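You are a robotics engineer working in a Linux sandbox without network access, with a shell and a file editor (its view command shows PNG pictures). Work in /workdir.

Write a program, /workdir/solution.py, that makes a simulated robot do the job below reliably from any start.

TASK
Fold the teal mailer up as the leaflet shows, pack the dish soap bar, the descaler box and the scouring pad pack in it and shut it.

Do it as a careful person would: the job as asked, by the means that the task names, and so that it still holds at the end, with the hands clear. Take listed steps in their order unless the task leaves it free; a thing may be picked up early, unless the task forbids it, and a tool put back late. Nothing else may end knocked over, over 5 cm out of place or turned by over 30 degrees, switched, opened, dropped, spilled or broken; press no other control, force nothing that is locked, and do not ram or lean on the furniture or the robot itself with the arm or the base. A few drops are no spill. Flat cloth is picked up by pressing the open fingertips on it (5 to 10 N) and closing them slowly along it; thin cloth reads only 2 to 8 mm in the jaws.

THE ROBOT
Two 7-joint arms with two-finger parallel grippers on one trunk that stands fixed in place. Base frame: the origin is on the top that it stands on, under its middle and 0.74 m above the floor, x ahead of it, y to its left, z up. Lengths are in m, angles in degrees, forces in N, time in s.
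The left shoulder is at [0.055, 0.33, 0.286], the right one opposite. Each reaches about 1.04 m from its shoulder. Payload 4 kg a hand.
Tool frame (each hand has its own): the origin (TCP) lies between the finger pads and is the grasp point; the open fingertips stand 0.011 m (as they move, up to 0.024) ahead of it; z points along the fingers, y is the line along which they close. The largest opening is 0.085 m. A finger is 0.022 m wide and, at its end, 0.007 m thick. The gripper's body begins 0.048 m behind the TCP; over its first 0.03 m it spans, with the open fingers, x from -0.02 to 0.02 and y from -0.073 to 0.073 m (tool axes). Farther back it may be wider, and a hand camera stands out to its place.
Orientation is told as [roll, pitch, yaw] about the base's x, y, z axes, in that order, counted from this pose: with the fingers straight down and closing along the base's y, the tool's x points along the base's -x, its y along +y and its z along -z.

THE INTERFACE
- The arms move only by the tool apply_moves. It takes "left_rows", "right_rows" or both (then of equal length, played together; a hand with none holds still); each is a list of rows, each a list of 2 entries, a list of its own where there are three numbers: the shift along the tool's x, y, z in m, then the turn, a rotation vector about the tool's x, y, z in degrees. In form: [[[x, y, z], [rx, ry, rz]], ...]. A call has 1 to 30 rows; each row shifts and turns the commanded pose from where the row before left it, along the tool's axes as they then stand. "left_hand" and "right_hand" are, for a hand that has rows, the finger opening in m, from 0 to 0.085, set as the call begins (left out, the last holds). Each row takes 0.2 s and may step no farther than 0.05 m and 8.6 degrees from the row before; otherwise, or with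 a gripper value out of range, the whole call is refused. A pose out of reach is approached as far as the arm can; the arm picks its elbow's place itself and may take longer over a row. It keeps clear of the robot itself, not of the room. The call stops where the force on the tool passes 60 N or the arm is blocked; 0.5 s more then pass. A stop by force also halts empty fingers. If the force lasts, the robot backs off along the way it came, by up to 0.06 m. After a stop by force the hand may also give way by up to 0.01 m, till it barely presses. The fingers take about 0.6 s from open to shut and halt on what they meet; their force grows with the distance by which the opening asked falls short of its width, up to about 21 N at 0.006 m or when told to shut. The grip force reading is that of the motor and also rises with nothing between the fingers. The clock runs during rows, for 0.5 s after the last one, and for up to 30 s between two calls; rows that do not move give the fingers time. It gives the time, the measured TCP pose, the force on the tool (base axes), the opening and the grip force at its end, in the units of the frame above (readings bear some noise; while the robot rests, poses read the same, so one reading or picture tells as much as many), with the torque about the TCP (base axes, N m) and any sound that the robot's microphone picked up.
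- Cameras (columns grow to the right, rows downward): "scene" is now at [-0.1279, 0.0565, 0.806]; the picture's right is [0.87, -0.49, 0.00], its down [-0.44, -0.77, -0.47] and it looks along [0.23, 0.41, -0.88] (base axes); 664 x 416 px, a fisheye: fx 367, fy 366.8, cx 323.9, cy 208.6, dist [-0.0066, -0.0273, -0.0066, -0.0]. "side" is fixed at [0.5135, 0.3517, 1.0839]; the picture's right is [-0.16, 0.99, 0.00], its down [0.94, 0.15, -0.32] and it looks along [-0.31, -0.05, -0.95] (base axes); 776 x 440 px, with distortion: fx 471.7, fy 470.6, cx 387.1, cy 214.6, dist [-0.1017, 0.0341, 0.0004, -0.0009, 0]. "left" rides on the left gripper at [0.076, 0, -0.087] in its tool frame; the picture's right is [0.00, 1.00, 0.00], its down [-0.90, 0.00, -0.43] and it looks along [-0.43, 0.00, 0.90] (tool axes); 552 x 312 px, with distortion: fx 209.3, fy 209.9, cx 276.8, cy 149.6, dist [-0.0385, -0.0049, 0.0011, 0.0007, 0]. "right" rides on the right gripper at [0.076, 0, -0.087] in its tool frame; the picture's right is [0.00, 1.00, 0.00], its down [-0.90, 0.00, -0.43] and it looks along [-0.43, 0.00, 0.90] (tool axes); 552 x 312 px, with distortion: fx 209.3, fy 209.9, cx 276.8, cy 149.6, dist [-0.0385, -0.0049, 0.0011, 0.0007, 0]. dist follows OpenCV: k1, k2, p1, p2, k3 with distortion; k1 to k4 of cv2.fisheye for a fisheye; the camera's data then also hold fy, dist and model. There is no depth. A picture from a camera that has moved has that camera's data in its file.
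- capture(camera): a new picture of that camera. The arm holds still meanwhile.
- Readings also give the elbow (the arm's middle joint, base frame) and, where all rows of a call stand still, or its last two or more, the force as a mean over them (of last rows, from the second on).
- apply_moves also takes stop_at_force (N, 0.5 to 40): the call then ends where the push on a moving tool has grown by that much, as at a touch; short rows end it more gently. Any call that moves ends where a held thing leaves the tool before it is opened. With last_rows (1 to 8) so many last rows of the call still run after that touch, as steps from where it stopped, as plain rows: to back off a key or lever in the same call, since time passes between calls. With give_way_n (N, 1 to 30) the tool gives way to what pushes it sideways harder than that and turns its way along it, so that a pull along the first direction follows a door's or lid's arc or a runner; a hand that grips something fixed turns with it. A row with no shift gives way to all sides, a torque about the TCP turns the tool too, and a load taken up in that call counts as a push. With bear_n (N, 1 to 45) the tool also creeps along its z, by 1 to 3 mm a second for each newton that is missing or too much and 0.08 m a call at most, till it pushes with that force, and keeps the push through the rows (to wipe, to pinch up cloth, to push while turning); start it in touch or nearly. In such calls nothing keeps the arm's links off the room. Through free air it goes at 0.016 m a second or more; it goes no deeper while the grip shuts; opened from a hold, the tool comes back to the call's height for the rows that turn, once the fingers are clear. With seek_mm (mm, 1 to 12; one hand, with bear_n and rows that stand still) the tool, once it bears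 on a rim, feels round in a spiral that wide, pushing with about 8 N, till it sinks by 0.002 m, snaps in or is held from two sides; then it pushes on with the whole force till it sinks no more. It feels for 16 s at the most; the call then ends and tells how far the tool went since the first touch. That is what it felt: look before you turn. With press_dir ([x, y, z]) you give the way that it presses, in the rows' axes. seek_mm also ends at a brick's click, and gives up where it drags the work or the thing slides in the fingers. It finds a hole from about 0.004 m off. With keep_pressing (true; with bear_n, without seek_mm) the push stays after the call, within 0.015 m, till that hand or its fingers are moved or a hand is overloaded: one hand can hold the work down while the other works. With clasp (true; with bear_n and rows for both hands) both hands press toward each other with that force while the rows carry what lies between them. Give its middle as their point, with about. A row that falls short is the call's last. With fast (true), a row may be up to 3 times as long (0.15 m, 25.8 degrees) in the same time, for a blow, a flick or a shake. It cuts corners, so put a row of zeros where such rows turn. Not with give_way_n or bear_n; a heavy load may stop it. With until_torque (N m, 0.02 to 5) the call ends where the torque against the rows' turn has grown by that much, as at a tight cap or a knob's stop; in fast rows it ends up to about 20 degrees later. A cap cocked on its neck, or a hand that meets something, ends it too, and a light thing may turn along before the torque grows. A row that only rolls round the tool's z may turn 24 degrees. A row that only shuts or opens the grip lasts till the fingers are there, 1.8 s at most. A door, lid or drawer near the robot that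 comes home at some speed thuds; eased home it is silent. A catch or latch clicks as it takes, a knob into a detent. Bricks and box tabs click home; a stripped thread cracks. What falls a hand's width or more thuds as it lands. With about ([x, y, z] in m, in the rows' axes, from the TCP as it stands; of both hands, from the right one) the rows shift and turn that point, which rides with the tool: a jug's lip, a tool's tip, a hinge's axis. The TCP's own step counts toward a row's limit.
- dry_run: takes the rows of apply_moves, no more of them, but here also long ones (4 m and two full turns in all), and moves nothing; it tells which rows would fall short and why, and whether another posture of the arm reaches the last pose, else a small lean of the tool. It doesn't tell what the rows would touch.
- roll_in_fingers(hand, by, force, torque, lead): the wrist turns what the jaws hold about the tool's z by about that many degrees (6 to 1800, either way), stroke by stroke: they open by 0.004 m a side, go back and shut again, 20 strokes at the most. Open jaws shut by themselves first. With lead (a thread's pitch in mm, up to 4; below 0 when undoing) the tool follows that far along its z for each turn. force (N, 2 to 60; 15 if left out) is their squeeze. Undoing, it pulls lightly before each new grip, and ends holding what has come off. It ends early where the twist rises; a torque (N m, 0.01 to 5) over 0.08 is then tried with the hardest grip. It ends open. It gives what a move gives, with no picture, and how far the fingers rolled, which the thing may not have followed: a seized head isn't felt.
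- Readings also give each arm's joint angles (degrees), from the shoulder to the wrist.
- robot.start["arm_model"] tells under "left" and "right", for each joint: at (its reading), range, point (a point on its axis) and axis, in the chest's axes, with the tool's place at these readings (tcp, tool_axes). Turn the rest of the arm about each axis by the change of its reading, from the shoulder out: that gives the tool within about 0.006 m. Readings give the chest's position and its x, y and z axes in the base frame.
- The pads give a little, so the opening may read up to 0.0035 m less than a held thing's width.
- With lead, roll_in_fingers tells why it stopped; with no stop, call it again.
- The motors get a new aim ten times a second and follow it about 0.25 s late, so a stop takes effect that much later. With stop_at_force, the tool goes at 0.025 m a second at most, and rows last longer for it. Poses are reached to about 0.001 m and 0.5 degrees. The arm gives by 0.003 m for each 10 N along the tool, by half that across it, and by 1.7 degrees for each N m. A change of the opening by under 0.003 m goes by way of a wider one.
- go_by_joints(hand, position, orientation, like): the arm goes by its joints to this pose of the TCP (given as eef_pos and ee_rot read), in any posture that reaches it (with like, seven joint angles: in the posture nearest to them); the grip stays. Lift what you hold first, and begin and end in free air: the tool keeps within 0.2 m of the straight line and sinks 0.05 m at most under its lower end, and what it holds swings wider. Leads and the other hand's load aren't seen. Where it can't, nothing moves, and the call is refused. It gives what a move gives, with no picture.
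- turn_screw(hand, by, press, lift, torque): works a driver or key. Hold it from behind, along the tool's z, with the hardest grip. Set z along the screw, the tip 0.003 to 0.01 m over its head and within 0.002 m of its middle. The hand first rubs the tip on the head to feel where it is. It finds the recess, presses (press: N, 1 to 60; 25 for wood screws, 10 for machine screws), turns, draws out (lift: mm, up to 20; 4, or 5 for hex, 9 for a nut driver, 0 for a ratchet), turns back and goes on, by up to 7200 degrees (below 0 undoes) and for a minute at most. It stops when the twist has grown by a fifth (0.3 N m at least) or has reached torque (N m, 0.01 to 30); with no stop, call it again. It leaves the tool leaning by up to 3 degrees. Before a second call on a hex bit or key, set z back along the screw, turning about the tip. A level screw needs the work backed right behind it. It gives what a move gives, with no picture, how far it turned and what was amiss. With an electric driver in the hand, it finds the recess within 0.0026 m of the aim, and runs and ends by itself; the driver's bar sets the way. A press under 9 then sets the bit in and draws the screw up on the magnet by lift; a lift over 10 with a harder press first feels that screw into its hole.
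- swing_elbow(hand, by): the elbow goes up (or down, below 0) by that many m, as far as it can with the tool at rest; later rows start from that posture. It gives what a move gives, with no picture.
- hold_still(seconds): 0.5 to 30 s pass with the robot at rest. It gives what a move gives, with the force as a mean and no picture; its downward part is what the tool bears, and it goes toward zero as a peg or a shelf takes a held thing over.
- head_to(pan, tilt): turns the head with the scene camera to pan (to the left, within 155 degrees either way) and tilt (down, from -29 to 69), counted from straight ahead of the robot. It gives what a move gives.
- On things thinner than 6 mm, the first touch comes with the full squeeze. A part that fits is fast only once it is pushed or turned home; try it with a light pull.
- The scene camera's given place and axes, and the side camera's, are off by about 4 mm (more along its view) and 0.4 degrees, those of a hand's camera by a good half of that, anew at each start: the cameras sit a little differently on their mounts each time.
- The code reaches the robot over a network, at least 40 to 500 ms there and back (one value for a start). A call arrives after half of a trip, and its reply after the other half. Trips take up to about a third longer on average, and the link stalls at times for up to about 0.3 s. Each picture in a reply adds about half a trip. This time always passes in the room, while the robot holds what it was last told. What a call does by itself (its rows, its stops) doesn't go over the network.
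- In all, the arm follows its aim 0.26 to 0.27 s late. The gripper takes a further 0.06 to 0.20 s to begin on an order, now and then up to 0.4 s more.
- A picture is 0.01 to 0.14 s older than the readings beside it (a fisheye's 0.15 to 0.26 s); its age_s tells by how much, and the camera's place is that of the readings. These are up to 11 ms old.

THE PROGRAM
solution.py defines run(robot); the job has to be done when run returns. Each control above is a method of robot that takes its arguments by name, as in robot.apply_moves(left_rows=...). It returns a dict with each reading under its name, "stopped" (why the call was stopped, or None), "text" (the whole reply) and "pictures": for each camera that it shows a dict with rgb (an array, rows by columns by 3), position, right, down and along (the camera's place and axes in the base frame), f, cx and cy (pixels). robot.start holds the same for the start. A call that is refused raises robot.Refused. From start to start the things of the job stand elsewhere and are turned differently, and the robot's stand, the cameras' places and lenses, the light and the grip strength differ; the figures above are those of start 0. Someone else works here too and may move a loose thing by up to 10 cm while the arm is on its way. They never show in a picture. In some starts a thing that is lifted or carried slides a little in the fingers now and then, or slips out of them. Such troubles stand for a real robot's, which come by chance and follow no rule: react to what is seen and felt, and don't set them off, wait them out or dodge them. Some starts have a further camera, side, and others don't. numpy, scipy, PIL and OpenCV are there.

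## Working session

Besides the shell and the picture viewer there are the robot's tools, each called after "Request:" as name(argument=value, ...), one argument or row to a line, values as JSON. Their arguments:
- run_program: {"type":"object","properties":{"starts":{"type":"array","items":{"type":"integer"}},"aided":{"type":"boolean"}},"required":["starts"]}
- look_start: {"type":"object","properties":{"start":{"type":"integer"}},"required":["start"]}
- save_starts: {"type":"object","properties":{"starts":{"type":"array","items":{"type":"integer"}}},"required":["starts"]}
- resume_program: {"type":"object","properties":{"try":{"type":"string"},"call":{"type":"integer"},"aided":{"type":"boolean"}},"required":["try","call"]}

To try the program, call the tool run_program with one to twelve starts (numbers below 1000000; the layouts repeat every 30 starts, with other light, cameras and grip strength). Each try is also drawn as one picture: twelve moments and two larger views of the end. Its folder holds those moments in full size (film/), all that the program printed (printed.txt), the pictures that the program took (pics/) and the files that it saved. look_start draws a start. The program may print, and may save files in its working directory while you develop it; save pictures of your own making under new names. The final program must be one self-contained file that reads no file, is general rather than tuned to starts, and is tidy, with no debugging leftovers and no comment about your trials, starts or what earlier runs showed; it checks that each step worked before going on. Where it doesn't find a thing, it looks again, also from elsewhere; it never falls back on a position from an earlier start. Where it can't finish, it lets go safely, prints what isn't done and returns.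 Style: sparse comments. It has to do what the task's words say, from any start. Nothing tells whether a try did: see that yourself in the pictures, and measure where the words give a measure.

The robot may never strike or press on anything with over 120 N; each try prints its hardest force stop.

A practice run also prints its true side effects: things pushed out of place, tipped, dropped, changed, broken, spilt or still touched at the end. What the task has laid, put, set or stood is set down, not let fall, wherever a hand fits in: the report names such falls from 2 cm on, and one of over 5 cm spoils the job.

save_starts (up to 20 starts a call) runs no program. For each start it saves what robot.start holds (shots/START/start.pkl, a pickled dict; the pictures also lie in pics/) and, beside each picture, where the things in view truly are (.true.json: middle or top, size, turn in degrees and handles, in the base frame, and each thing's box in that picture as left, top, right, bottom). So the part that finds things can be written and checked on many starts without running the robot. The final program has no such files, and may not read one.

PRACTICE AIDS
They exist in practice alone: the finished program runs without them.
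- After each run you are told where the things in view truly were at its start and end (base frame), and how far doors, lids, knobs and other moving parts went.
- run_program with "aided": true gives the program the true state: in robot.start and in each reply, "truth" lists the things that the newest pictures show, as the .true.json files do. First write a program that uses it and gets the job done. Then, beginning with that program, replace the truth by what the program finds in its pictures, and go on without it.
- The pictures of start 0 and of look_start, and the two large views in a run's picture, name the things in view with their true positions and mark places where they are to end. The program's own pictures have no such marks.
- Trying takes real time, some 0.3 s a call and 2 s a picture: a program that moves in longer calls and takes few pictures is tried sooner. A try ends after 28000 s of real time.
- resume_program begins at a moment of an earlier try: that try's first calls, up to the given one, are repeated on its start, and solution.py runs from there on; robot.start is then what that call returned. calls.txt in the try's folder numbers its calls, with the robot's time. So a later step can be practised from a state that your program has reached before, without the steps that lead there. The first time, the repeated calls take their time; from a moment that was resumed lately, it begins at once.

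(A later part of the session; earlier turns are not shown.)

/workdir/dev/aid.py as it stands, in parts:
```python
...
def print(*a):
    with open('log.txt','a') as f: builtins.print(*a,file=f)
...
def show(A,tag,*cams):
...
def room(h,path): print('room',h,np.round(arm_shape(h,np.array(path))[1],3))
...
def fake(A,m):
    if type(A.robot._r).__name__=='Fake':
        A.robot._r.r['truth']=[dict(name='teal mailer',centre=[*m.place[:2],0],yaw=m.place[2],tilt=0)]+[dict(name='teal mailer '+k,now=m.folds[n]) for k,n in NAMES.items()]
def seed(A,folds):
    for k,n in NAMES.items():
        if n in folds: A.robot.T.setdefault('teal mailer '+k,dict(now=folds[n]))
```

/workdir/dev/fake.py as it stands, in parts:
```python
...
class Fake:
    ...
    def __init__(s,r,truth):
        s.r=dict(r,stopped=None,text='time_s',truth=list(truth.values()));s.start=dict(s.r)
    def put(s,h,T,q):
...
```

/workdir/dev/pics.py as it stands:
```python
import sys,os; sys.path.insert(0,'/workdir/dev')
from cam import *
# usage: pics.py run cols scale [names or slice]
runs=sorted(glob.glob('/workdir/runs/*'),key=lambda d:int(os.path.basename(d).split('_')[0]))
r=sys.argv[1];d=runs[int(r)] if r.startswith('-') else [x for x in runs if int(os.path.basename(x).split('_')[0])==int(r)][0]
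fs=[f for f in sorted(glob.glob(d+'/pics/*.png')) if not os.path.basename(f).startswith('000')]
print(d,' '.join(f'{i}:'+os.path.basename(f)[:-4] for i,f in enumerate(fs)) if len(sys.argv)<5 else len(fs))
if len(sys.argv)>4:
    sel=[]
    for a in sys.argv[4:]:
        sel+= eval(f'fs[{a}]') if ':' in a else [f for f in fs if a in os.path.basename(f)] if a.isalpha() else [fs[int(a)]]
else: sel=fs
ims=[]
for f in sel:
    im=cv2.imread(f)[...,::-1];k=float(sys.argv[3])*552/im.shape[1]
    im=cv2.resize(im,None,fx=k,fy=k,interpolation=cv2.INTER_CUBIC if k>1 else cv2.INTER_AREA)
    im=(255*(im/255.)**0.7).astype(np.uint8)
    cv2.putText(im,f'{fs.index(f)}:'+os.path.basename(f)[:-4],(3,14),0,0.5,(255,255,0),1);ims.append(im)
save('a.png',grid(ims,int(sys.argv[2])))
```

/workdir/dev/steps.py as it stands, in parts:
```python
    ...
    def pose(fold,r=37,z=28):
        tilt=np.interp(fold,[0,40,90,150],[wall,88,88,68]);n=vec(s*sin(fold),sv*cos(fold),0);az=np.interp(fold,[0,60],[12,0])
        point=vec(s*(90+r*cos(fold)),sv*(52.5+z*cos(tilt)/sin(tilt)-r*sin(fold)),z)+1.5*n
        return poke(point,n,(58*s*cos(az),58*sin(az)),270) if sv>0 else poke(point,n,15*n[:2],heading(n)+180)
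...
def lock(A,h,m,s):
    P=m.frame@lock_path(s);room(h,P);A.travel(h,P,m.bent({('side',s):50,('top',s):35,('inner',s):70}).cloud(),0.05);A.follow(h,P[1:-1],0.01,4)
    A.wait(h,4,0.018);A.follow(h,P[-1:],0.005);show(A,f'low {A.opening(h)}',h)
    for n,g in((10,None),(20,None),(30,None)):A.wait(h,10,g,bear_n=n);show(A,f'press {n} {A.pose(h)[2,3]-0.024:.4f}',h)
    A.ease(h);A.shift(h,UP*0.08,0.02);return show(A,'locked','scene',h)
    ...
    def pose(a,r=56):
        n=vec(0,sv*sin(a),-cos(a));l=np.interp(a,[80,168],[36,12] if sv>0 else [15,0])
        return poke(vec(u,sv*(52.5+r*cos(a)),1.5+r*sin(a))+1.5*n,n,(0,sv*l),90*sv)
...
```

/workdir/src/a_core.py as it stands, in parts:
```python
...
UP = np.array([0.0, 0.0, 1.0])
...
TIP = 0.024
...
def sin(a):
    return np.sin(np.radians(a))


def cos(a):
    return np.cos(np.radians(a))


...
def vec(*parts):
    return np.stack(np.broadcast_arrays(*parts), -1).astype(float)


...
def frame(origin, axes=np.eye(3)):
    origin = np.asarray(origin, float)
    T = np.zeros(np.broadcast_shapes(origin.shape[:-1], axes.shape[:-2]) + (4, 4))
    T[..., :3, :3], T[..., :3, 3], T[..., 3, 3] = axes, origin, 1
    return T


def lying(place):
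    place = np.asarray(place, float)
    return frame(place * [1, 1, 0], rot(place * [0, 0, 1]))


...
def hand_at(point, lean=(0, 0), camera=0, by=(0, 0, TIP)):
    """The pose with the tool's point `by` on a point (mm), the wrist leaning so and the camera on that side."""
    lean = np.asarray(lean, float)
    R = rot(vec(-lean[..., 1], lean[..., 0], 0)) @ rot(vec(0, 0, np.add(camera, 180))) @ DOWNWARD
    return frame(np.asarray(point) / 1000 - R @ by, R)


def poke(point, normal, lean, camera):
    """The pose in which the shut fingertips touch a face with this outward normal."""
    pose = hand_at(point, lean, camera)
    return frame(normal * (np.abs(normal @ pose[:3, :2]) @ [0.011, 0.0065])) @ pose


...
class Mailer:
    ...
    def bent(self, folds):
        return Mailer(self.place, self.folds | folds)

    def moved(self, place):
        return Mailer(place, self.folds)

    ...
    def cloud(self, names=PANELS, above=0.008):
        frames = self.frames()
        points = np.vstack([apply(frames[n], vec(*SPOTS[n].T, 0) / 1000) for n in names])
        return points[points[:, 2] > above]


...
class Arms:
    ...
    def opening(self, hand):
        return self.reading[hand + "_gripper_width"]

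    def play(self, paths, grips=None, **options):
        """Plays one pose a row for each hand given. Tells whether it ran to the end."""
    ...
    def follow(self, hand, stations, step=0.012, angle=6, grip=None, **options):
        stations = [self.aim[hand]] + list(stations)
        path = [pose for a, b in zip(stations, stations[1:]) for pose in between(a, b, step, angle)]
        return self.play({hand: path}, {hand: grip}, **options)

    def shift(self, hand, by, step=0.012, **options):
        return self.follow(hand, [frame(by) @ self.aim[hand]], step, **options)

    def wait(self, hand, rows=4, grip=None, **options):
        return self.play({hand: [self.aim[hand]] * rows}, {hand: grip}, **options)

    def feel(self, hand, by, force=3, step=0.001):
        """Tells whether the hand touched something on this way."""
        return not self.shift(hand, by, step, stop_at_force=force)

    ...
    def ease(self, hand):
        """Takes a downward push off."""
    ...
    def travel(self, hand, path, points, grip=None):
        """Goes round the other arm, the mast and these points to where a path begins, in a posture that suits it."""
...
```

Request:
resume_program(
  try="047_start20",
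  call=317,
  aided=true,
)

```text
start 20: the program ran to its end; ended at 812 s after 22 calls; force stops 0; side effects: sink parcel is still touched; picture: runs/048_start20/film.png
truly, at the start (base frame, m): teal mailer middle [0.253, -0.019, 0.002], turned 93.0 degrees; dish soap bar middle [0.254, 0.475, 0.009], turned 57.0 degrees; teal mailer inside top [0.249, -0.02, 0.003], turned 93.0 degrees; descaler box middle [-0.003, 0.202, 0.008], turned 38.0 degrees; scouring pad pack middle [0.221, 0.384, 0.008], turned -179.0 degrees; teal mailer front wall middle [0.342, -0.015, 0.002], turned to -0.0 degrees (shut 90.0, open 0.0); teal mailer right front ear middle [0.335, 0.098, 0.002], turned to -0.0 degrees (shut 90.0, open 0.0); teal mailer left front ear middle [0.346, -0.128, 0.002], turned to -0.0 degrees (shut 90.0, open 0.0); teal mailer right outer wall middle [0.247, 0.11, 0.002], turned to -0.0 degrees (shut 90.0, open 0.0); teal mailer right wall top middle [0.245, 0.15, 0.002], turned to 0.0 degrees (shut 90.0, open 0.0); teal mailer left outer wall middle [0.26, -0.149, 0.002], turned to -0.0 degrees (shut 90.0, open 0.0); teal mailer back wall middle [0.164, -0.024, 0.002], turned to -0.0 degrees (shut 90.0, open 0.0); teal mailer right inner wall middle [0.243, 0.189, 0.002], turned to 0.0 degrees (shut 90.0, open 0.0); teal mailer right back ear middle [0.16, 0.089, 0.002], turned to 0.0 degrees (shut 90.0, open 0.0); teal mailer left wall top middle [0.262, -0.189, 0.002], turned to 0.0 degrees (shut 90.0, open 0.0); teal mailer left back ear middle [0.171, -0.137, 0.002], turned to 0.0 degrees (shut 90.0, open 0.0)
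truly, at the end (base frame, m): teal mailer middle [0.326, 0.038, 0.002], turned -91.0 degrees; dish soap bar middle [0.254, 0.475, 0.009], turned 57.0 degrees; teal mailer inside top [0.33, 0.038, 0.003], turned -91.0 degrees; descaler box middle [-0.003, 0.202, 0.008], turned 38.0 degrees; scouring pad pack middle [0.221, 0.384, 0.008], turned -179.0 degrees; teal mailer right inner wall middle [0.324, -0.067, 0.076], turned to 70.1 degrees (shut 90.0, open 0.0); teal mailer right lid wing middle [0.379, -0.072, 0.124], turned to -0.0 degrees (shut 90.0, open 0.0); teal mailer front wall middle [0.269, 0.039, 0.037], turned to 83.4 degrees (shut 90.0, open 0.0); teal mailer right front ear middle [0.291, -0.052, 0.039], turned to 88.8 degrees (shut 90.0, open 0.0); teal mailer left outer wall middle [0.328, 0.168, 0.002], turned to 0.2 degrees (shut 90.0, open 0.0); teal mailer left front ear middle [0.268, 0.152, 0.036], turned to -5.7 degrees (shut 90.0, open 0.0); teal mailer back wall middle [0.383, 0.037, 0.038], turned to 83.2 degrees (shut 90.0, open 0.0); teal mailer right back ear middle [0.358, -0.053, 0.039], turned to 88.2 degrees (shut 90.0, open 0.0); teal mailer left back ear middle [0.388, 0.15, 0.036], turned to -10.4 degrees (shut 90.0, open 0.0); teal mailer right outer wall middle [0.324, -0.078, 0.03], turned to 51.4 degrees (shut 90.0, open 0.0); teal mailer lid middle [0.38, 0.037, 0.125], turned to 14.5 degrees (shut 90.0, open 0.0)
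truly, parts that move: teal mailer front wall turns from 90 (shut) to 0 (open) degrees: -0 at the start, -0 to 83.4 on the way, 83.4 at the end; teal mailer right front ear turns from 90 (shut) to 0 (open) degrees: -0 at the start, -0 to 89.7 on the way, 88.8 at the end; teal mailer left front ear turns from 90 (shut) to 0 (open) degrees: -0 at the start, -5.7 to -0 on the way, -5.7 at the end; teal mailer right outer wall turns from 90 (shut) to 0 (open) degrees: -0 at the start, -0 to 90.1 on the way, 51.4 at the end; teal mailer right wall top turns from 90 (shut) to 0 (open) degrees: 0 at the start, 0 to 71.4 on the way, 40.6 at the end; teal mailer left outer wall turns from 90 (shut) to 0 (open) degrees: -0 at the start, -0 to 0.3 on the way, 0.2 at the end; teal mailer back wall turns from 90 (shut) to 0 (open) degrees: -0 at the start, -0 to 85 on the way, 83.2 at the end; teal mailer right inner wall turns from 90 (shut) to 0 (open) degrees: 0 at the start, 0 to 120 on the way, 70.1 at the end
```

```bash
cd /workdir && dev/log | grep -v room
```

```text
/workdir/runs/048_start20 339 812.3 s capture
start #2 t777 L-2.3,-0.6,29.0 R0.5,-0.1,-0.2 M325,38,-91 fr=83 ba=83 li=14 be+=87 i+=70 fe-=-6 be-=-10 w-=-17
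low 0.0189 #12 t800 L-1.5,-1.4,28.4 R-0.7,0.2,0.4 M325,38,-91 fr=83 ba=83 fe+=90 be+=90 s+=90 t+=56 i+=119 fe-=-6 be-=-10
press 10 0.0087 #14 t803 L-1.6,-1.3,28.8 R-0.1,-3.1,8.8 M325,38,-91 fr=83 ba=83 fe+=90 be+=90 s+=90 t+=71 i+=103 fe-=-6 be-=-10
press 20 0.0084 #16 t806 L-1.4,-1.3,28.6 R1.3,-5.8,18.1 M326,38,-91 fr=83 ba=83 fe+=89 be+=89 s+=90 t+=71 i+=103 fe-=-6 be-=-10
press 30 0.0082 #18 t809 L-1.5,-1.3,28.7 R2.2,-7.3,28.4 M326,38,-91 fr=83 ba=83 fe+=90 be+=90 s+=90 t+=71 i+=104 fe-=-6 be-=-10
locked #22 t812 L-1.2,-1.3,29.5 R-0.9,-0.4,0.6 M326,38,-91 fr=83 ba=83 li=14 fe+=89 be+=88 s+=51 t+=41 i+=70 fe-=-6 be-=-10
```

```bash
cd /workdir && sed -i "s/A.robot.T.setdefault('teal mailer '+k,dict(now=folds\[n\]))/A.robot.T.setdefault('teal mailer '+k,dict(name='teal mailer '+k,now=folds[n]))/" dev/aid.py; sed -i "s/truth=list(truth.values())/truth=[dict(v,name=k) for k,v in truth.items()]/" dev/fake.py; sed -i 's/for n,g in((10,None),(20,None),(30,None))/for n,g in((8,None),(8,0.008),(12,0.014),(20,None))/' dev/steps.py; dev/mk e24
```

```text
(no output)
```

Request:
resume_program(
  try="047_start20",
  call=317,
  aided=true,
)

```text
start 20: the program ran to its end; ended at 815 s after 24 calls; force stops 0; side effects: sink parcel is still touched; sink parcel right inner is still touched; picture: runs/049_start20/film.png
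truly, at the start (base frame, m): teal mailer middle [0.253, -0.019, 0.002], turned 93.0 degrees; dish soap bar middle [0.254, 0.475, 0.009], turned 57.0 degrees; teal mailer inside top [0.249, -0.02, 0.003], turned 93.0 degrees; descaler box middle [-0.003, 0.202, 0.008], turned 38.0 degrees; scouring pad pack middle [0.221, 0.384, 0.008], turned -179.0 degrees; teal mailer front wall middle [0.342, -0.015, 0.002], turned to -0.0 degrees (shut 90.0, open 0.0); teal mailer right front ear middle [0.335, 0.098, 0.002], turned to -0.0 degrees (shut 90.0, open 0.0); teal mailer left front ear middle [0.346, -0.128, 0.002], turned to -0.0 degrees (shut 90.0, open 0.0); teal mailer right outer wall middle [0.247, 0.11, 0.002], turned to -0.0 degrees (shut 90.0, open 0.0); teal mailer right wall top middle [0.245, 0.15, 0.002], turned to 0.0 degrees (shut 90.0, open 0.0); teal mailer left outer wall middle [0.26, -0.149, 0.002], turned to -0.0 degrees (shut 90.0, open 0.0); teal mailer back wall middle [0.164, -0.024, 0.002], turned to -0.0 degrees (shut 90.0, open 0.0); teal mailer right inner wall middle [0.243, 0.189, 0.002], turned to 0.0 degrees (shut 90.0, open 0.0); teal mailer right back ear middle [0.16, 0.089, 0.002], turned to 0.0 degrees (shut 90.0, open 0.0); teal mailer left wall top middle [0.262, -0.189, 0.002], turned to 0.0 degrees (shut 90.0, open 0.0); teal mailer left back ear middle [0.171, -0.137, 0.002], turned to 0.0 degrees (shut 90.0, open 0.0)
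truly, at the end (base frame, m): teal mailer middle [0.326, 0.038, 0.002], turned -91.0 degrees; dish soap bar middle [0.254, 0.475, 0.009], turned 57.0 degrees; teal mailer inside top [0.33, 0.038, 0.003], turned -91.0 degrees; descaler box middle [-0.003, 0.202, 0.008], turned 38.0 degrees; scouring pad pack middle [0.221, 0.384, 0.008], turned -179.0 degrees; teal mailer right inner wall middle [0.324, -0.067, 0.077], turned to 70.4 degrees (shut 90.0, open 0.0); teal mailer right lid wing middle [0.379, -0.072, 0.124], turned to -0.0 degrees (shut 90.0, open 0.0); teal mailer front wall middle [0.269, 0.039, 0.037], turned to 83.3 degrees (shut 90.0, open 0.0); teal mailer right front ear middle [0.291, -0.052, 0.039], turned to 88.7 degrees (shut 90.0, open 0.0); teal mailer left outer wall middle [0.327, 0.168, 0.002], turned to 0.2 degrees (shut 90.0, open 0.0); teal mailer left front ear middle [0.268, 0.152, 0.036], turned to -5.7 degrees (shut 90.0, open 0.0); teal mailer back wall middle [0.383, 0.037, 0.038], turned to 83.1 degrees (shut 90.0, open 0.0); teal mailer right back ear middle [0.358, -0.053, 0.039], turned to 88.2 degrees (shut 90.0, open 0.0); teal mailer left back ear middle [0.388, 0.15, 0.036], turned to -10.4 degrees (shut 90.0, open 0.0); teal mailer right outer wall middle [0.324, -0.078, 0.03], turned to 51.4 degrees (shut 90.0, open 0.0); teal mailer lid middle [0.38, 0.037, 0.125], turned to 14.5 degrees (shut 90.0, open 0.0)
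truly, parts that move: teal mailer front wall turns from 90 (shut) to 0 (open) degrees: -0 at the start, -0 to 83.4 on the way, 83.3 at the end; teal mailer right front ear turns from 90 (shut) to 0 (open) degrees: -0 at the start, -0 to 90.1 on the way, 88.7 at the end; teal mailer left front ear turns from 90 (shut) to 0 (open) degrees: -0 at the start, -5.7 to -0 on the way, -5.7 at the end; teal mailer right outer wall turns from 90 (shut) to 0 (open) degrees: -0 at the start, -0 to 90.3 on the way, 51.4 at the end; teal mailer right wall top turns from 90 (shut) to 0 (open) degrees: 0 at the start, 0 to 70.2 on the way, 38.7 at the end; teal mailer left outer wall turns from 90 (shut) to 0 (open) degrees: -0 at the start, -0 to 0.3 on the way, 0.2 at the end; teal mailer back wall turns from 90 (shut) to 0 (open) degrees: -0 at the start, -0 to 83.3 on the way, 83.1 at the end; teal mailer right inner wall turns from 90 (shut) to 0 (open) degrees: 0 at the start, 0 to 120.5 on the way, 70.4 at the end
```

```bash
cd /workdir && dev/log | grep -v room
```

```text
/workdir/runs/049_start20 341 814.9 s capture
start #2 t777 L-1.2,-1.4,29.6 R0.8,-0.1,0.9 M325,38,-91 fr=83 ba=83 li=14 be+=87 i+=70 fe-=-6 be-=-10 w-=-17
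low 0.0187 #12 t800 L-2.0,-1.9,29.1 R-0.6,1.0,0.3 M325,38,-91 fr=83 ba=83 fe+=90 be+=90 s+=90 t+=56 i+=119 fe-=-6 be-=-10
press 8 0.0089 #14 t803 L-1.6,-1.2,29.0 R-0.2,-2.0,6.7 M325,38,-91 fr=83 ba=83 fe+=90 be+=90 s+=90 t+=70 i+=104 fe-=-6 be-=-10
press 8 0.0087 #16 t806 L-1.5,-1.2,28.8 R0.3,-2.0,8.0 M325,38,-91 fr=83 ba=83 fe+=90 be+=90 s+=90 t+=70 i+=111 fe-=-6 be-=-10
press 12 0.0089 #18 t809 L-1.6,-1.1,29.0 R0.7,-1.3,10.8 M326,38,-91 fr=83 ba=83 fe+=90 be+=90 s+=90 t+=69 i+=110 fe-=-6 be-=-10
press 20 0.0085 #20 t812 L-1.4,-1.1,28.6 R2.1,-4.0,19.3 M326,38,-91 fr=83 ba=83 fe+=90 be+=90 s+=90 t+=69 i+=110 fe-=-6 be-=-10
locked #24 t815 L-1.8,-1.5,29.5 R0.0,0.0,-0.1 M326,38,-91 fr=83 ba=83 li=14 fe+=89 be+=88 s+=51 t+=39 i+=70 fe-=-6 be-=-10
```

```bash
cd /workdir && cat > dev/e24.py <<'E'
@guard
def run(A):
    h='right';show(A,'start',h)
    for n in (25,30,35,40,45):
        A.wait(h,10,bear_n=n);c='click' in A.reading['text'];show(A,f'press {n} {A.pose(h)[2,3]-0.024:.4f}',h)
        if c:break
    A.ease(h);A.shift(h,-A.aim[h][:3,2]*0.08,0.02);show(A,'locked','scene',h)
E
dev/mk e24
```

```text
(no output)
```

Request:
resume_program(
  try="049_start20",
  call=337,
  aided=true,
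)

```text
start 20: the program ran to its end; ended at 830 s after 16 calls; force stops 0; side effects: sink parcel is still touched; sink parcel right inner is still touched; picture: runs/050_start20/film.png
truly, at the start (base frame, m): teal mailer middle [0.253, -0.019, 0.002], turned 93.0 degrees; dish soap bar middle [0.254, 0.475, 0.009], turned 57.0 degrees; teal mailer inside top [0.249, -0.02, 0.003], turned 93.0 degrees; descaler box middle [-0.003, 0.202, 0.008], turned 38.0 degrees; scouring pad pack middle [0.221, 0.384, 0.008], turned -179.0 degrees; teal mailer front wall middle [0.342, -0.015, 0.002], turned to -0.0 degrees (shut 90.0, open 0.0); teal mailer right front ear middle [0.335, 0.098, 0.002], turned to -0.0 degrees (shut 90.0, open 0.0); teal mailer left front ear middle [0.346, -0.128, 0.002], turned to -0.0 degrees (shut 90.0, open 0.0); teal mailer right outer wall middle [0.247, 0.11, 0.002], turned to -0.0 degrees (shut 90.0, open 0.0); teal mailer right wall top middle [0.245, 0.15, 0.002], turned to 0.0 degrees (shut 90.0, open 0.0); teal mailer left outer wall middle [0.26, -0.149, 0.002], turned to -0.0 degrees (shut 90.0, open 0.0); teal mailer back wall middle [0.164, -0.024, 0.002], turned to -0.0 degrees (shut 90.0, open 0.0); teal mailer right inner wall middle [0.243, 0.189, 0.002], turned to 0.0 degrees (shut 90.0, open 0.0); teal mailer right back ear middle [0.16, 0.089, 0.002], turned to 0.0 degrees (shut 90.0, open 0.0); teal mailer left wall top middle [0.262, -0.189, 0.002], turned to 0.0 degrees (shut 90.0, open 0.0); teal mailer left back ear middle [0.171, -0.137, 0.002], turned to 0.0 degrees (shut 90.0, open 0.0)
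truly, at the end (base frame, m): teal mailer middle [0.326, 0.038, 0.002], turned -91.0 degrees; dish soap bar middle [0.254, 0.475, 0.009], turned 57.0 degrees; teal mailer inside top [0.33, 0.038, 0.003], turned -91.0 degrees; descaler box middle [-0.003, 0.202, 0.008], turned 38.0 degrees; scouring pad pack middle [0.221, 0.384, 0.008], turned -179.0 degrees; teal mailer right inner wall middle [0.324, -0.067, 0.078], turned to 70.1 degrees (shut 90.0, open 0.0); teal mailer front wall middle [0.269, 0.039, 0.037], turned to 83.2 degrees (shut 90.0, open 0.0); teal mailer right front ear middle [0.291, -0.052, 0.039], turned to 88.7 degrees (shut 90.0, open 0.0); teal mailer right lid wing middle [0.379, -0.072, 0.124], turned to -0.0 degrees (shut 90.0, open 0.0); teal mailer left outer wall middle [0.328, 0.168, 0.002], turned to 0.2 degrees (shut 90.0, open 0.0); teal mailer left front ear middle [0.268, 0.152, 0.036], turned to -5.6 degrees (shut 90.0, open 0.0); teal mailer back wall middle [0.383, 0.037, 0.038], turned to 82.9 degrees (shut 90.0, open 0.0); teal mailer left back ear middle [0.388, 0.15, 0.036], turned to -10.4 degrees (shut 90.0, open 0.0); teal mailer right outer wall middle [0.324, -0.078, 0.03], turned to 51.5 degrees (shut 90.0, open 0.0); teal mailer right back ear middle [0.358, -0.053, 0.039], turned to 88.1 degrees (shut 90.0, open 0.0); teal mailer lid middle [0.381, 0.037, 0.124], turned to 14.6 degrees (shut 90.0, open 0.0)
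truly, parts that move: teal mailer front wall turns from 90 (shut) to 0 (open) degrees: -0 at the start, -0 to 83.4 on the way, 83.2 at the end; teal mailer right front ear turns from 90 (shut) to 0 (open) degrees: -0 at the start, -0 to 91.1 on the way, 88.7 at the end; teal mailer left front ear turns from 90 (shut) to 0 (open) degrees: -0 at the start, -5.7 to -0 on the way, -5.6 at the end; teal mailer right outer wall turns from 90 (shut) to 0 (open) degrees: -0 at the start, -0 to 90.4 on the way, 51.5 at the end; teal mailer right wall top turns from 90 (shut) to 0 (open) degrees: 0 at the start, 0 to 70.2 on the way, 38.8 at the end; teal mailer left outer wall turns from 90 (shut) to 0 (open) degrees: -0 at the start, -0 to 0.3 on the way, 0.2 at the end; teal mailer back wall turns from 90 (shut) to 0 (open) degrees: -0 at the start, -0 to 83.3 on the way, 82.9 at the end; teal mailer right inner wall turns from 90 (shut) to 0 (open) degrees: 0 at the start, 0 to 120.5 on the way, 70.1 at the end
```

```bash
cd /workdir && dev/log | grep -v room
```

```text
/workdir/runs/050_start20 353 829.8 s capture
start #1 t812 L-1.9,-0.5,28.7 R2.8,-4.4,20.6 M326,38,-91 fr=83 ba=83 fe+=90 be+=90 s+=90 t+=69 i+=110 fe-=-6 be-=-10
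press 25 0.0086 #3 t815 L-1.7,-1.1,28.8 R2.3,-4.7,24.2 M326,38,-91 fr=83 ba=83 fe+=91 be+=91 s+=90 t+=69 i+=110 fe-=-6 be-=-10
press 30 0.0085 #5 t818 L-1.5,-1.0,28.5 R2.4,-5.2,29.4 M326,38,-91 fr=83 ba=83 fe+=91 be+=91 s+=90 t+=69 i+=110 fe-=-6 be-=-10
press 35 0.0081 #7 t820 L-1.5,-0.9,28.3 R3.5,-6.9,33.9 M326,38,-91 fr=83 ba=83 fe+=91 be+=91 s+=90 t+=69 i+=110 fe-=-6 be-=-10
press 40 0.0081 #9 t823 L-1.3,-1.0,28.5 R4.5,-7.6,38.9 M326,38,-91 fr=83 ba=83 fe+=91 be+=91 s+=90 t+=69 i+=110 fe-=-6 be-=-10
press 45 0.0080 #11 t826 L-1.6,-0.9,28.5 R5.4,-8.1,44.5 M326,38,-91 fr=83 ba=83 fe+=91 be+=91 s+=90 t+=69 i+=110 fe-=-6 be-=-10
locked #16 t830 L-1.3,-0.7,29.0 R-1.1,-0.6,0.3 M326,38,-91 fr=83 ba=83 li=15 fe+=89 be+=88 s+=52 t+=39 i+=70 fe-=-6 be-=-10
```

```bash
cd /workdir && for r in 033 034 035; do cut -c1-170 runs/${r}_start20/log.txt | tail -9 | sed 's/fe+=-5//;s/fr=68//;s/fe-=[0-9]*//;s/be-=[0-9]*//'; done; cat dev/e19.py dev/e20.py; python3 dev/pics.py 50 1 2 2
```

```text
z33 0.0092 0.0355 #20 t578 L-0.1,-3.1,7.2 R-3.5,-1.7,33.4 M320,-41,-89 fr=70 ba=66    s-=90 t-=60 i-=120
z30 0.0092 0.0354 #23 t581 L0.3,-3.6,11.6 R-3.3,-1.4,33.2 M320,-41,-89 fr=70 ba=66    s-=90 t-=60 i-=119
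z27 0.0092 0.0353 #26 t583 L-1.4,-5.0,21.4 R-3.6,-1.5,33.1 M320,-41,-89 fr=70 ba=66    s-=90 t-=61 i-=118
z24 0.0092 0.0335 #29 t586 L-2.4,-4.5,22.0 R-3.4,-1.5,33.3 M320,-41,-89 fr=70 ba=66    s-=90 t-=62 i-=118
z20 0.0092 0.0289 #32 t589 L-2.3,-2.6,22.3 R-2.8,-1.4,33.2 M320,-41,-89 fr=70 ba=66    s-=90 t-=63 i-=117
z16 0.0092 0.0253 #35 t591 L-2.6,-2.2,22.4 R-3.0,-1.1,33.1 M320,-41,-89 fr=70 ba=66    s-=90 t-=64 i-=116
z12 0.0092 0.0207 #38 t594 L-2.2,-2.3,22.4 R-2.8,-1.2,33.3 M320,-41,-89 fr=70 ba=66    s-=90 t-=65 i-=115
z9 0.0092 0.0188 #41 t597 L-3.1,-0.7,22.4 R-2.9,-1.3,33.2 M320,-41,-89 fr=70 ba=66    s-=90 t-=66 i-=114
open #44 t599 L0.8,0.1,0.0 R-2.9,-1.2,33.5 M320,-41,-89 fr=70 ba=66    s-=90 t-=58 i-=113
start #2 t597 L-3.2,0.1,22.3 R-2.2,-1.2,33.0 M320,-41,-89 fr=70 ba=66    s-=90 t-=66 i-=114
0.0092 0.0054 #5 t600 L-3.9,-1.9,29.1 R-2.8,-1.0,33.2 M320,-41,-89 fr=70 ba=66    s-=90 t-=67 i-=113
0.0092 0.0047 #8 t603 L-4.6,-3.0,32.9 R-2.4,-1.0,33.0 M320,-41,-89 fr=70 ba=66    s-=90 t-=69 i-=112
0.0092 0.0045 #11 t606 L-5.0,-3.1,37.1 R-2.4,-0.8,33.3 M320,-41,-89 fr=69 ba=66    s-=90 t-=71 i-=109
0.0092 0.0038 #14 t608 L-5.5,-3.9,45.6 R-2.1,-0.9,33.0 M320,-41,-89 fr=69 ba=66    s-=89 t-=78 i-=102
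dwell #16 t611 L-5.0,-3.5,44.9 R-2.0,-1.0,33.1 M321,-41,-89 fr=69 ba=66    s-=89 t-=80 i-=100
open #19 t614 L-0.6,-0.4,2.1 R-2.0,-0.7,33.4 M321,-41,-89  ba=66    s-=90 t-=75 i-=104
start #2 t614 L-1.0,0.6,2.2 R-1.4,-0.9,33.2 M321,-41,-89  ba=66    s-=90 t-=75 i-=104
   >> heard: click, click
0.003 #5 t617 L-2.7,-0.9,35.3 R-2.1,-0.6,33.2 M321,-41,-89  ba=66    s-=90 t-=80 i-=99
0.01 #8 t619 L-0.1,1.3,14.1 R-1.8,-0.7,33.2 M321,-42,-89  ba=66    s-=89 t-=80 i-=99
Trouble('the left arm fell short of its aim') [('run', 452), ('shift', 321), ('follow', 318), ('play', 310)]
@guard
def run(A):
    h='left';m=show(A,'start','scene','left')
    for i in range(9):
        A.shift(h,-UP*(0.003 if i else 0.012),0.002);A.wait(h);show(A,f'{A.opening(h)} {A.pose(h)[2,3]-0.024:.4f}',h)
        if A.force(h)[2]>44:break
    A.wait(h,10);show(A,'dwell',h)
    A.wait(h,5,0.025);show(A,'open','scene',h)
@guard
def run(A):
    h='left';m=show(A,'start','scene','left')
    for z in (0.003,0.01,0.1):
        A.shift(h,UP*z,0.01);A.wait(h);show(A,f'{z}',h)
    A.wait(h,25);show(A,'dwell','scene',h,'right')
/workdir/runs/050_start20 9
```

View /workdir/v/a.png

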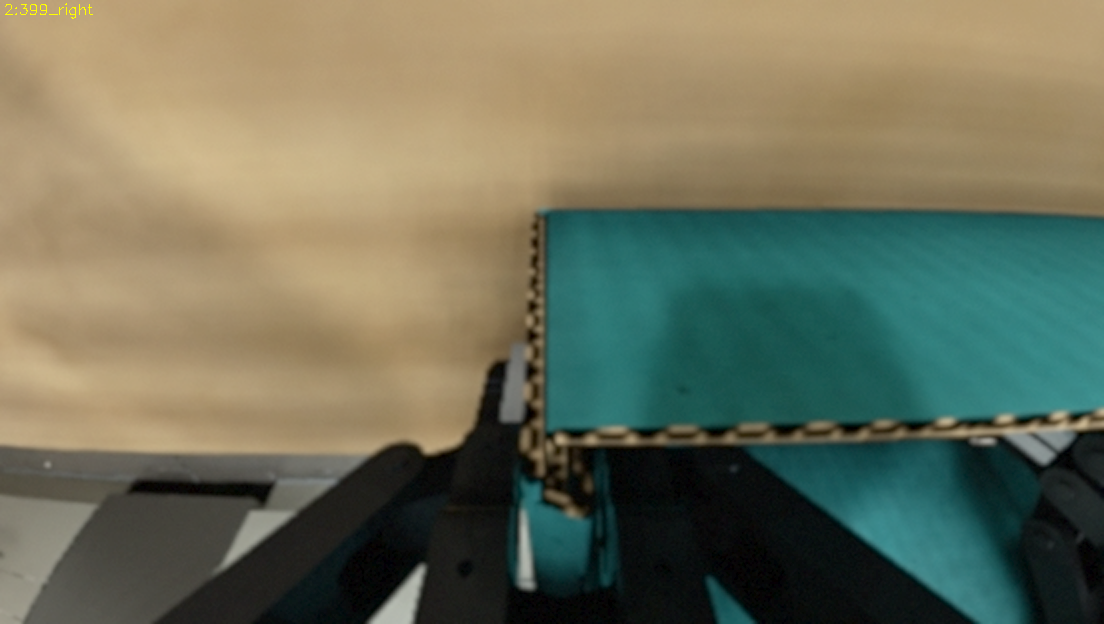

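```bash
cd /workdir && cat > dev/e24.py <<'E'
@guard
def run(A):
    h='right';show(A,'start',h)
    for n,g in ((15,None),(22,None),(30,None),(40,None),(25,0.014),(35,None)):
        A.wait(h,10,g,bear_n=n);c='click' in A.reading['text'];show(A,f'press {n} {A.pose(h)[2,3]-0.024:.4f} {A.opening(h)}',h)
        if c:break
    A.wait(h,3,0.025);A.ease(h);A.shift(h,-A.aim[h][:3,2]*0.08,0.02);show(A,'locked','scene',h)
E
dev/mk e24
```

```text
(no output)
```

Request:
resume_program(
  try="049_start20",
  call=333,
  aided=true,
)

```text
start 20: the program ran to its end; ended at 814 s after 7 calls; force stops 0; side effects: sink parcel is still touched; picture: runs/051_start20/film.png
truly, at the start (base frame, m): teal mailer middle [0.253, -0.019, 0.002], turned 93.0 degrees; dish soap bar middle [0.254, 0.475, 0.009], turned 57.0 degrees; teal mailer inside top [0.249, -0.02, 0.003], turned 93.0 degrees; descaler box middle [-0.003, 0.202, 0.008], turned 38.0 degrees; scouring pad pack middle [0.221, 0.384, 0.008], turned -179.0 degrees; teal mailer front wall middle [0.342, -0.015, 0.002], turned to -0.0 degrees (shut 90.0, open 0.0); teal mailer right front ear middle [0.335, 0.098, 0.002], turned to -0.0 degrees (shut 90.0, open 0.0); teal mailer left front ear middle [0.346, -0.128, 0.002], turned to -0.0 degrees (shut 90.0, open 0.0); teal mailer right outer wall middle [0.247, 0.11, 0.002], turned to -0.0 degrees (shut 90.0, open 0.0); teal mailer right wall top middle [0.245, 0.15, 0.002], turned to 0.0 degrees (shut 90.0, open 0.0); teal mailer left outer wall middle [0.26, -0.149, 0.002], turned to -0.0 degrees (shut 90.0, open 0.0); teal mailer back wall middle [0.164, -0.024, 0.002], turned to -0.0 degrees (shut 90.0, open 0.0); teal mailer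 right inner wall middle [0.243, 0.189, 0.002], turned to 0.0 degrees (shut 90.0, open 0.0); teal mailer right back ear middle [0.16, 0.089, 0.002], turned to 0.0 degrees (shut 90.0, open 0.0); teal mailer left wall top middle [0.262, -0.189, 0.002], turned to 0.0 degrees (shut 90.0, open 0.0); teal mailer left back ear middle [0.171, -0.137, 0.002], turned to 0.0 degrees (shut 90.0, open 0.0)
truly, at the end (base frame, m): teal mailer middle [0.326, 0.038, 0.002], turned -91.0 degrees; dish soap bar middle [0.254, 0.475, 0.009], turned 57.0 degrees; teal mailer inside top [0.33, 0.038, 0.003], turned -91.0 degrees; descaler box middle [-0.003, 0.202, 0.008], turned 38.0 degrees; scouring pad pack middle [0.221, 0.384, 0.008], turned -179.0 degrees; teal mailer right wall top middle [0.324, -0.052, 0.075], turned to 79.7 degrees (shut 90.0, open 0.0); teal mailer right front ear middle [0.291, -0.052, 0.039], turned to 89.4 degrees (shut 90.0, open 0.0); teal mailer right inner wall middle [0.324, -0.049, 0.04], turned to 99.7 degrees (shut 90.0, open 0.0); teal mailer right outer wall middle [0.324, -0.056, 0.038], turned to 89.6 degrees (shut 90.0, open 0.0); teal mailer front wall middle [0.269, 0.039, 0.037], turned to 83.3 degrees (shut 90.0, open 0.0); teal mailer left outer wall middle [0.328, 0.168, 0.002], turned to 0.3 degrees (shut 90.0, open 0.0); teal mailer back wall middle [0.382, 0.037, 0.038], turned to 83.1 degrees (shut 90.0, open 0.0); teal mailer left front ear middle [0.268, 0.152, 0.036], turned to -5.7 degrees (shut 90.0, open 0.0); teal mailer right lid wing middle [0.378, -0.072, 0.124], turned to -0.0 degrees (shut 90.0, open 0.0); teal mailer right back ear middle [0.358, -0.053, 0.039], turned to 89.4 degrees (shut 90.0, open 0.0); teal mailer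 left back ear middle [0.388, 0.15, 0.036], turned to -10.4 degrees (shut 90.0, open 0.0)
truly, parts that move: teal mailer front wall turns from 90 (shut) to 0 (open) degrees: -0 at the start, -0 to 83.4 on the way, 83.3 at the end; teal mailer right front ear turns from 90 (shut) to 0 (open) degrees: -0 at the start, -0 to 89.7 on the way, 89.4 at the end; teal mailer left front ear turns from 90 (shut) to 0 (open) degrees: -0 at the start, -5.7 to -0 on the way, -5.7 at the end; teal mailer right outer wall turns from 90 (shut) to 0 (open) degrees: -0 at the start, -0 to 90.2 on the way, 89.6 at the end; teal mailer right wall top turns from 90 (shut) to 0 (open) degrees: 0 at the start, 0 to 80.6 on the way, 79.7 at the end; teal mailer left outer wall turns from 90 (shut) to 0 (open) degrees: -0 at the start, -0 to 0.3 on the way, 0.3 at the end; teal mailer back wall turns from 90 (shut) to 0 (open) degrees: -0 at the start, -0 to 83.3 on the way, 83.1 at the end; teal mailer right inner wall turns from 90 (shut) to 0 (open) degrees: 0 at the start, 0 to 120.5 on the way, 99.7 at the end
```

```bash
cd /workdir && dev/log | grep -v room
```

```text
/workdir/runs/051_start20 340 813.7 s capture
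start #1 t806 L-1.9,-0.2,29.0 R1.0,-2.3,9.1 M325,38,-91 fr=83 ba=83 fe+=90 be+=90 s+=90 t+=70 i+=111 fe-=-6 be-=-10
   >> heard: click, click
press 15 0.0075 0.0092 #3 t809 L-1.8,-1.2,29.0 R0.9,-2.4,13.5 M326,38,-91 fr=83 ba=83 fe+=89 be+=89 s+=90 t+=81 i+=100 fe-=-6 be-=-10
locked #7 t814 L-0.5,-1.3,29.6 R-0.3,0.3,-0.7 M326,38,-91 fr=83 ba=83 fe+=89 be+=89 s+=90 t+=80 i+=100 fe-=-6 be-=-10
```

```bash
cd /workdir; cat > dev/steps.py <<'E'
def ear_path(s,sv,wall,give):
    def pose(fold,r=37,z=28,out=0):
        tilt=np.interp(fold,[0,40,90,150],[wall,88,88,give]);n=vec(s*sin(fold),sv*cos(fold),0);az=np.interp(fold,[0,60],[12*sv,0])
        return poke(vec(s*(90+out+r*cos(fold)),sv*(52.5+z*cos(tilt)/sin(tilt)-r*sin(fold)),z)+1.5*n,n,(58*s*cos(az),58*sin(az)),270)
    return [np.array([pose(-32,42,out=45),pose(-32,42)]+[pose(a) for a in np.linspace(-15,160,15)]),np.array([pose(110),pose(75),pose(75,out=70)])]
def raise_path(s,lean=30):
    F=lambda w,z,l=0:hand_at((s*w,-15,z),(s*l,0),90-90*s,(-0.011,0,TIP))
    P=lambda r,a:F(93.4+r*cos(a),1.5+r*sin(a),lean)
    G=lambda w,z,l:hand_at((s*w,-10,z),(s*l,-14),90-90*s,(0.011,0,TIP))
    up=[F(250,8),F(243,0),F(242,0),F(241.5,2),F(240.5,6),F(239,12)]+[F(173.1+70*cos(a)+1.5*sin(a),58*sin(a)) for a in range(25,86,10)]
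    lift=[F(182,50,20),F(179,14,lean)]+[P(r,a) for r,a in((86,12),(87,20),(88,30),(89,40),(90,50),(90,60),(90,70),(90,80),(92,90))]
    roll=[G(104,110,15),G(80,114,8),G(62,100,0),G(48,80,0),G(54,58,0),G(65,38,-4),G(76,30,-7),G(82,28,-8)]
    out=[G(65,38,-4),G(54,58,0),G(52,80,0),G(60,115,0)]
    return [np.array(x) for x in(up,lift,roll,out)]
def lock_path(s):
    O=lambda w,z,l:hand_at((s*w,-4,z),(s*l,-12+l*0.25),270,(0,-s*0.025,0.021))
    return np.array([O(175,56,38),O(140,56,38),O(97,56,30),O(97,50,10),O(115,36,0),O(115,14,0)])
def ears(A,h,m,s,give=(82,82)):
    Q=[[m.frame@x for x in ear_path(s,sv,m.folds[w],g)] for sv,w,g in zip((1,-1),('back','front'),give)];P=np.vstack(sum(Q,[]));room(h,P[::4])
    A.travel(h,P,m.cloud(),0)
    for a,b in Q: A.follow(h,a,0.015,8);A.wait(h,8);show(A,'dwell','scene',h);A.follow(h,b,0.02)
    return show(A,'ears','scene',h)
def side(A,h,m,s):
    up,lift,roll,out=(m.frame@x for x in raise_path(s));P=np.vstack([up,lift,roll]);room(h,P[::4])
    A.travel(h,P,m.cloud(),0);A.feel(h,-UP*0.01);A.feel(h,m.axes@[-s*0.012,0,0],4)
    d=frame((A.aim[h]-up[1])[:3,3]);print(np.round(d[:3,3]*1000,1))
    A.play({h:d@up[2:]});A.follow(h,d@lift);A.wait(h,5);show(A,'in','scene')
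    A.follow(h,roll,0.01,4);A.wait(h,8);show(A,'rolled',h);A.follow(h,out);return show(A,'out','scene',h)
def lock(A,h,m,s):
    P=m.frame@lock_path(s);room(h,P);A.travel(h,P,m.bent({('side',s):50,('top',s):35,('inner',s):70}).cloud(),0.05);A.follow(h,P[1:-1],0.01,4)
    A.wait(h,4,0.018);A.follow(h,P[-1:],0.005)
    for n,g in((6,None),(6,0.008),(18,None),(32,None)):
        A.wait(h,10,g,bear_n=n);c='click' in A.reading['text'];show(A,f'press {n} {A.pose(h)[2,3]-0.024:.4f}',h)
        if c:break
    A.wait(h,3,0.025);A.ease(h);A.shift(h,-A.aim[h][:3,2]*0.08,0.02);return show(A,'locked','scene',h)
def pinch(A,h,m,G,place,open_=0.03):
    P=lying(np.linspace(m.place,place,10))@G;A.travel(h,[P[0]@frame((0,0,-0.06)),*P],m.cloud(),open_);A.follow(h,P[:1]);A.wait(h,4,0);A.play({h:P});fake(A,m.moved(place));return show(A,'moved','scene')
E
cat > dev/e25.py <<'E'
@guard
def run(A):
    seed(A,{'front':83,'back':83,'lid':14,'tuck':-17,('back ear',1):90,('front ear',1):90,('side',1):90,('top',1):80,('inner',1):100,('wing',-1):-17});m=show(A,'start','scene')
    A.travel('left',m.frame@ear_path(-1,1,83,82)[0],m.cloud())
    A.shift('left',[0,0.02,0])
    m=pinch(A,'right',m,hand_at((90,-4,40),(0,-12),270),(0.33,-0.05,-90))
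    m=ears(A,'left',m,-1);m=side(A,'left',m,-1);m=lock(A,'left',m,-1)
E
dev/mk e25; python3 dev/fake.py 51 end
```

```text
room left [ 0.024  0.024  0.024  0.024  0.024 -0.092 -0.068  0.007  0.016  0.005]
room left [ 0.01   0.01   0.01   0.01   0.008  0.024  0.049 -0.021]
[ 0. -5. -2.]
room left [0.007 0.012 0.036 0.077 0.108 0.087]
1.4 s
```

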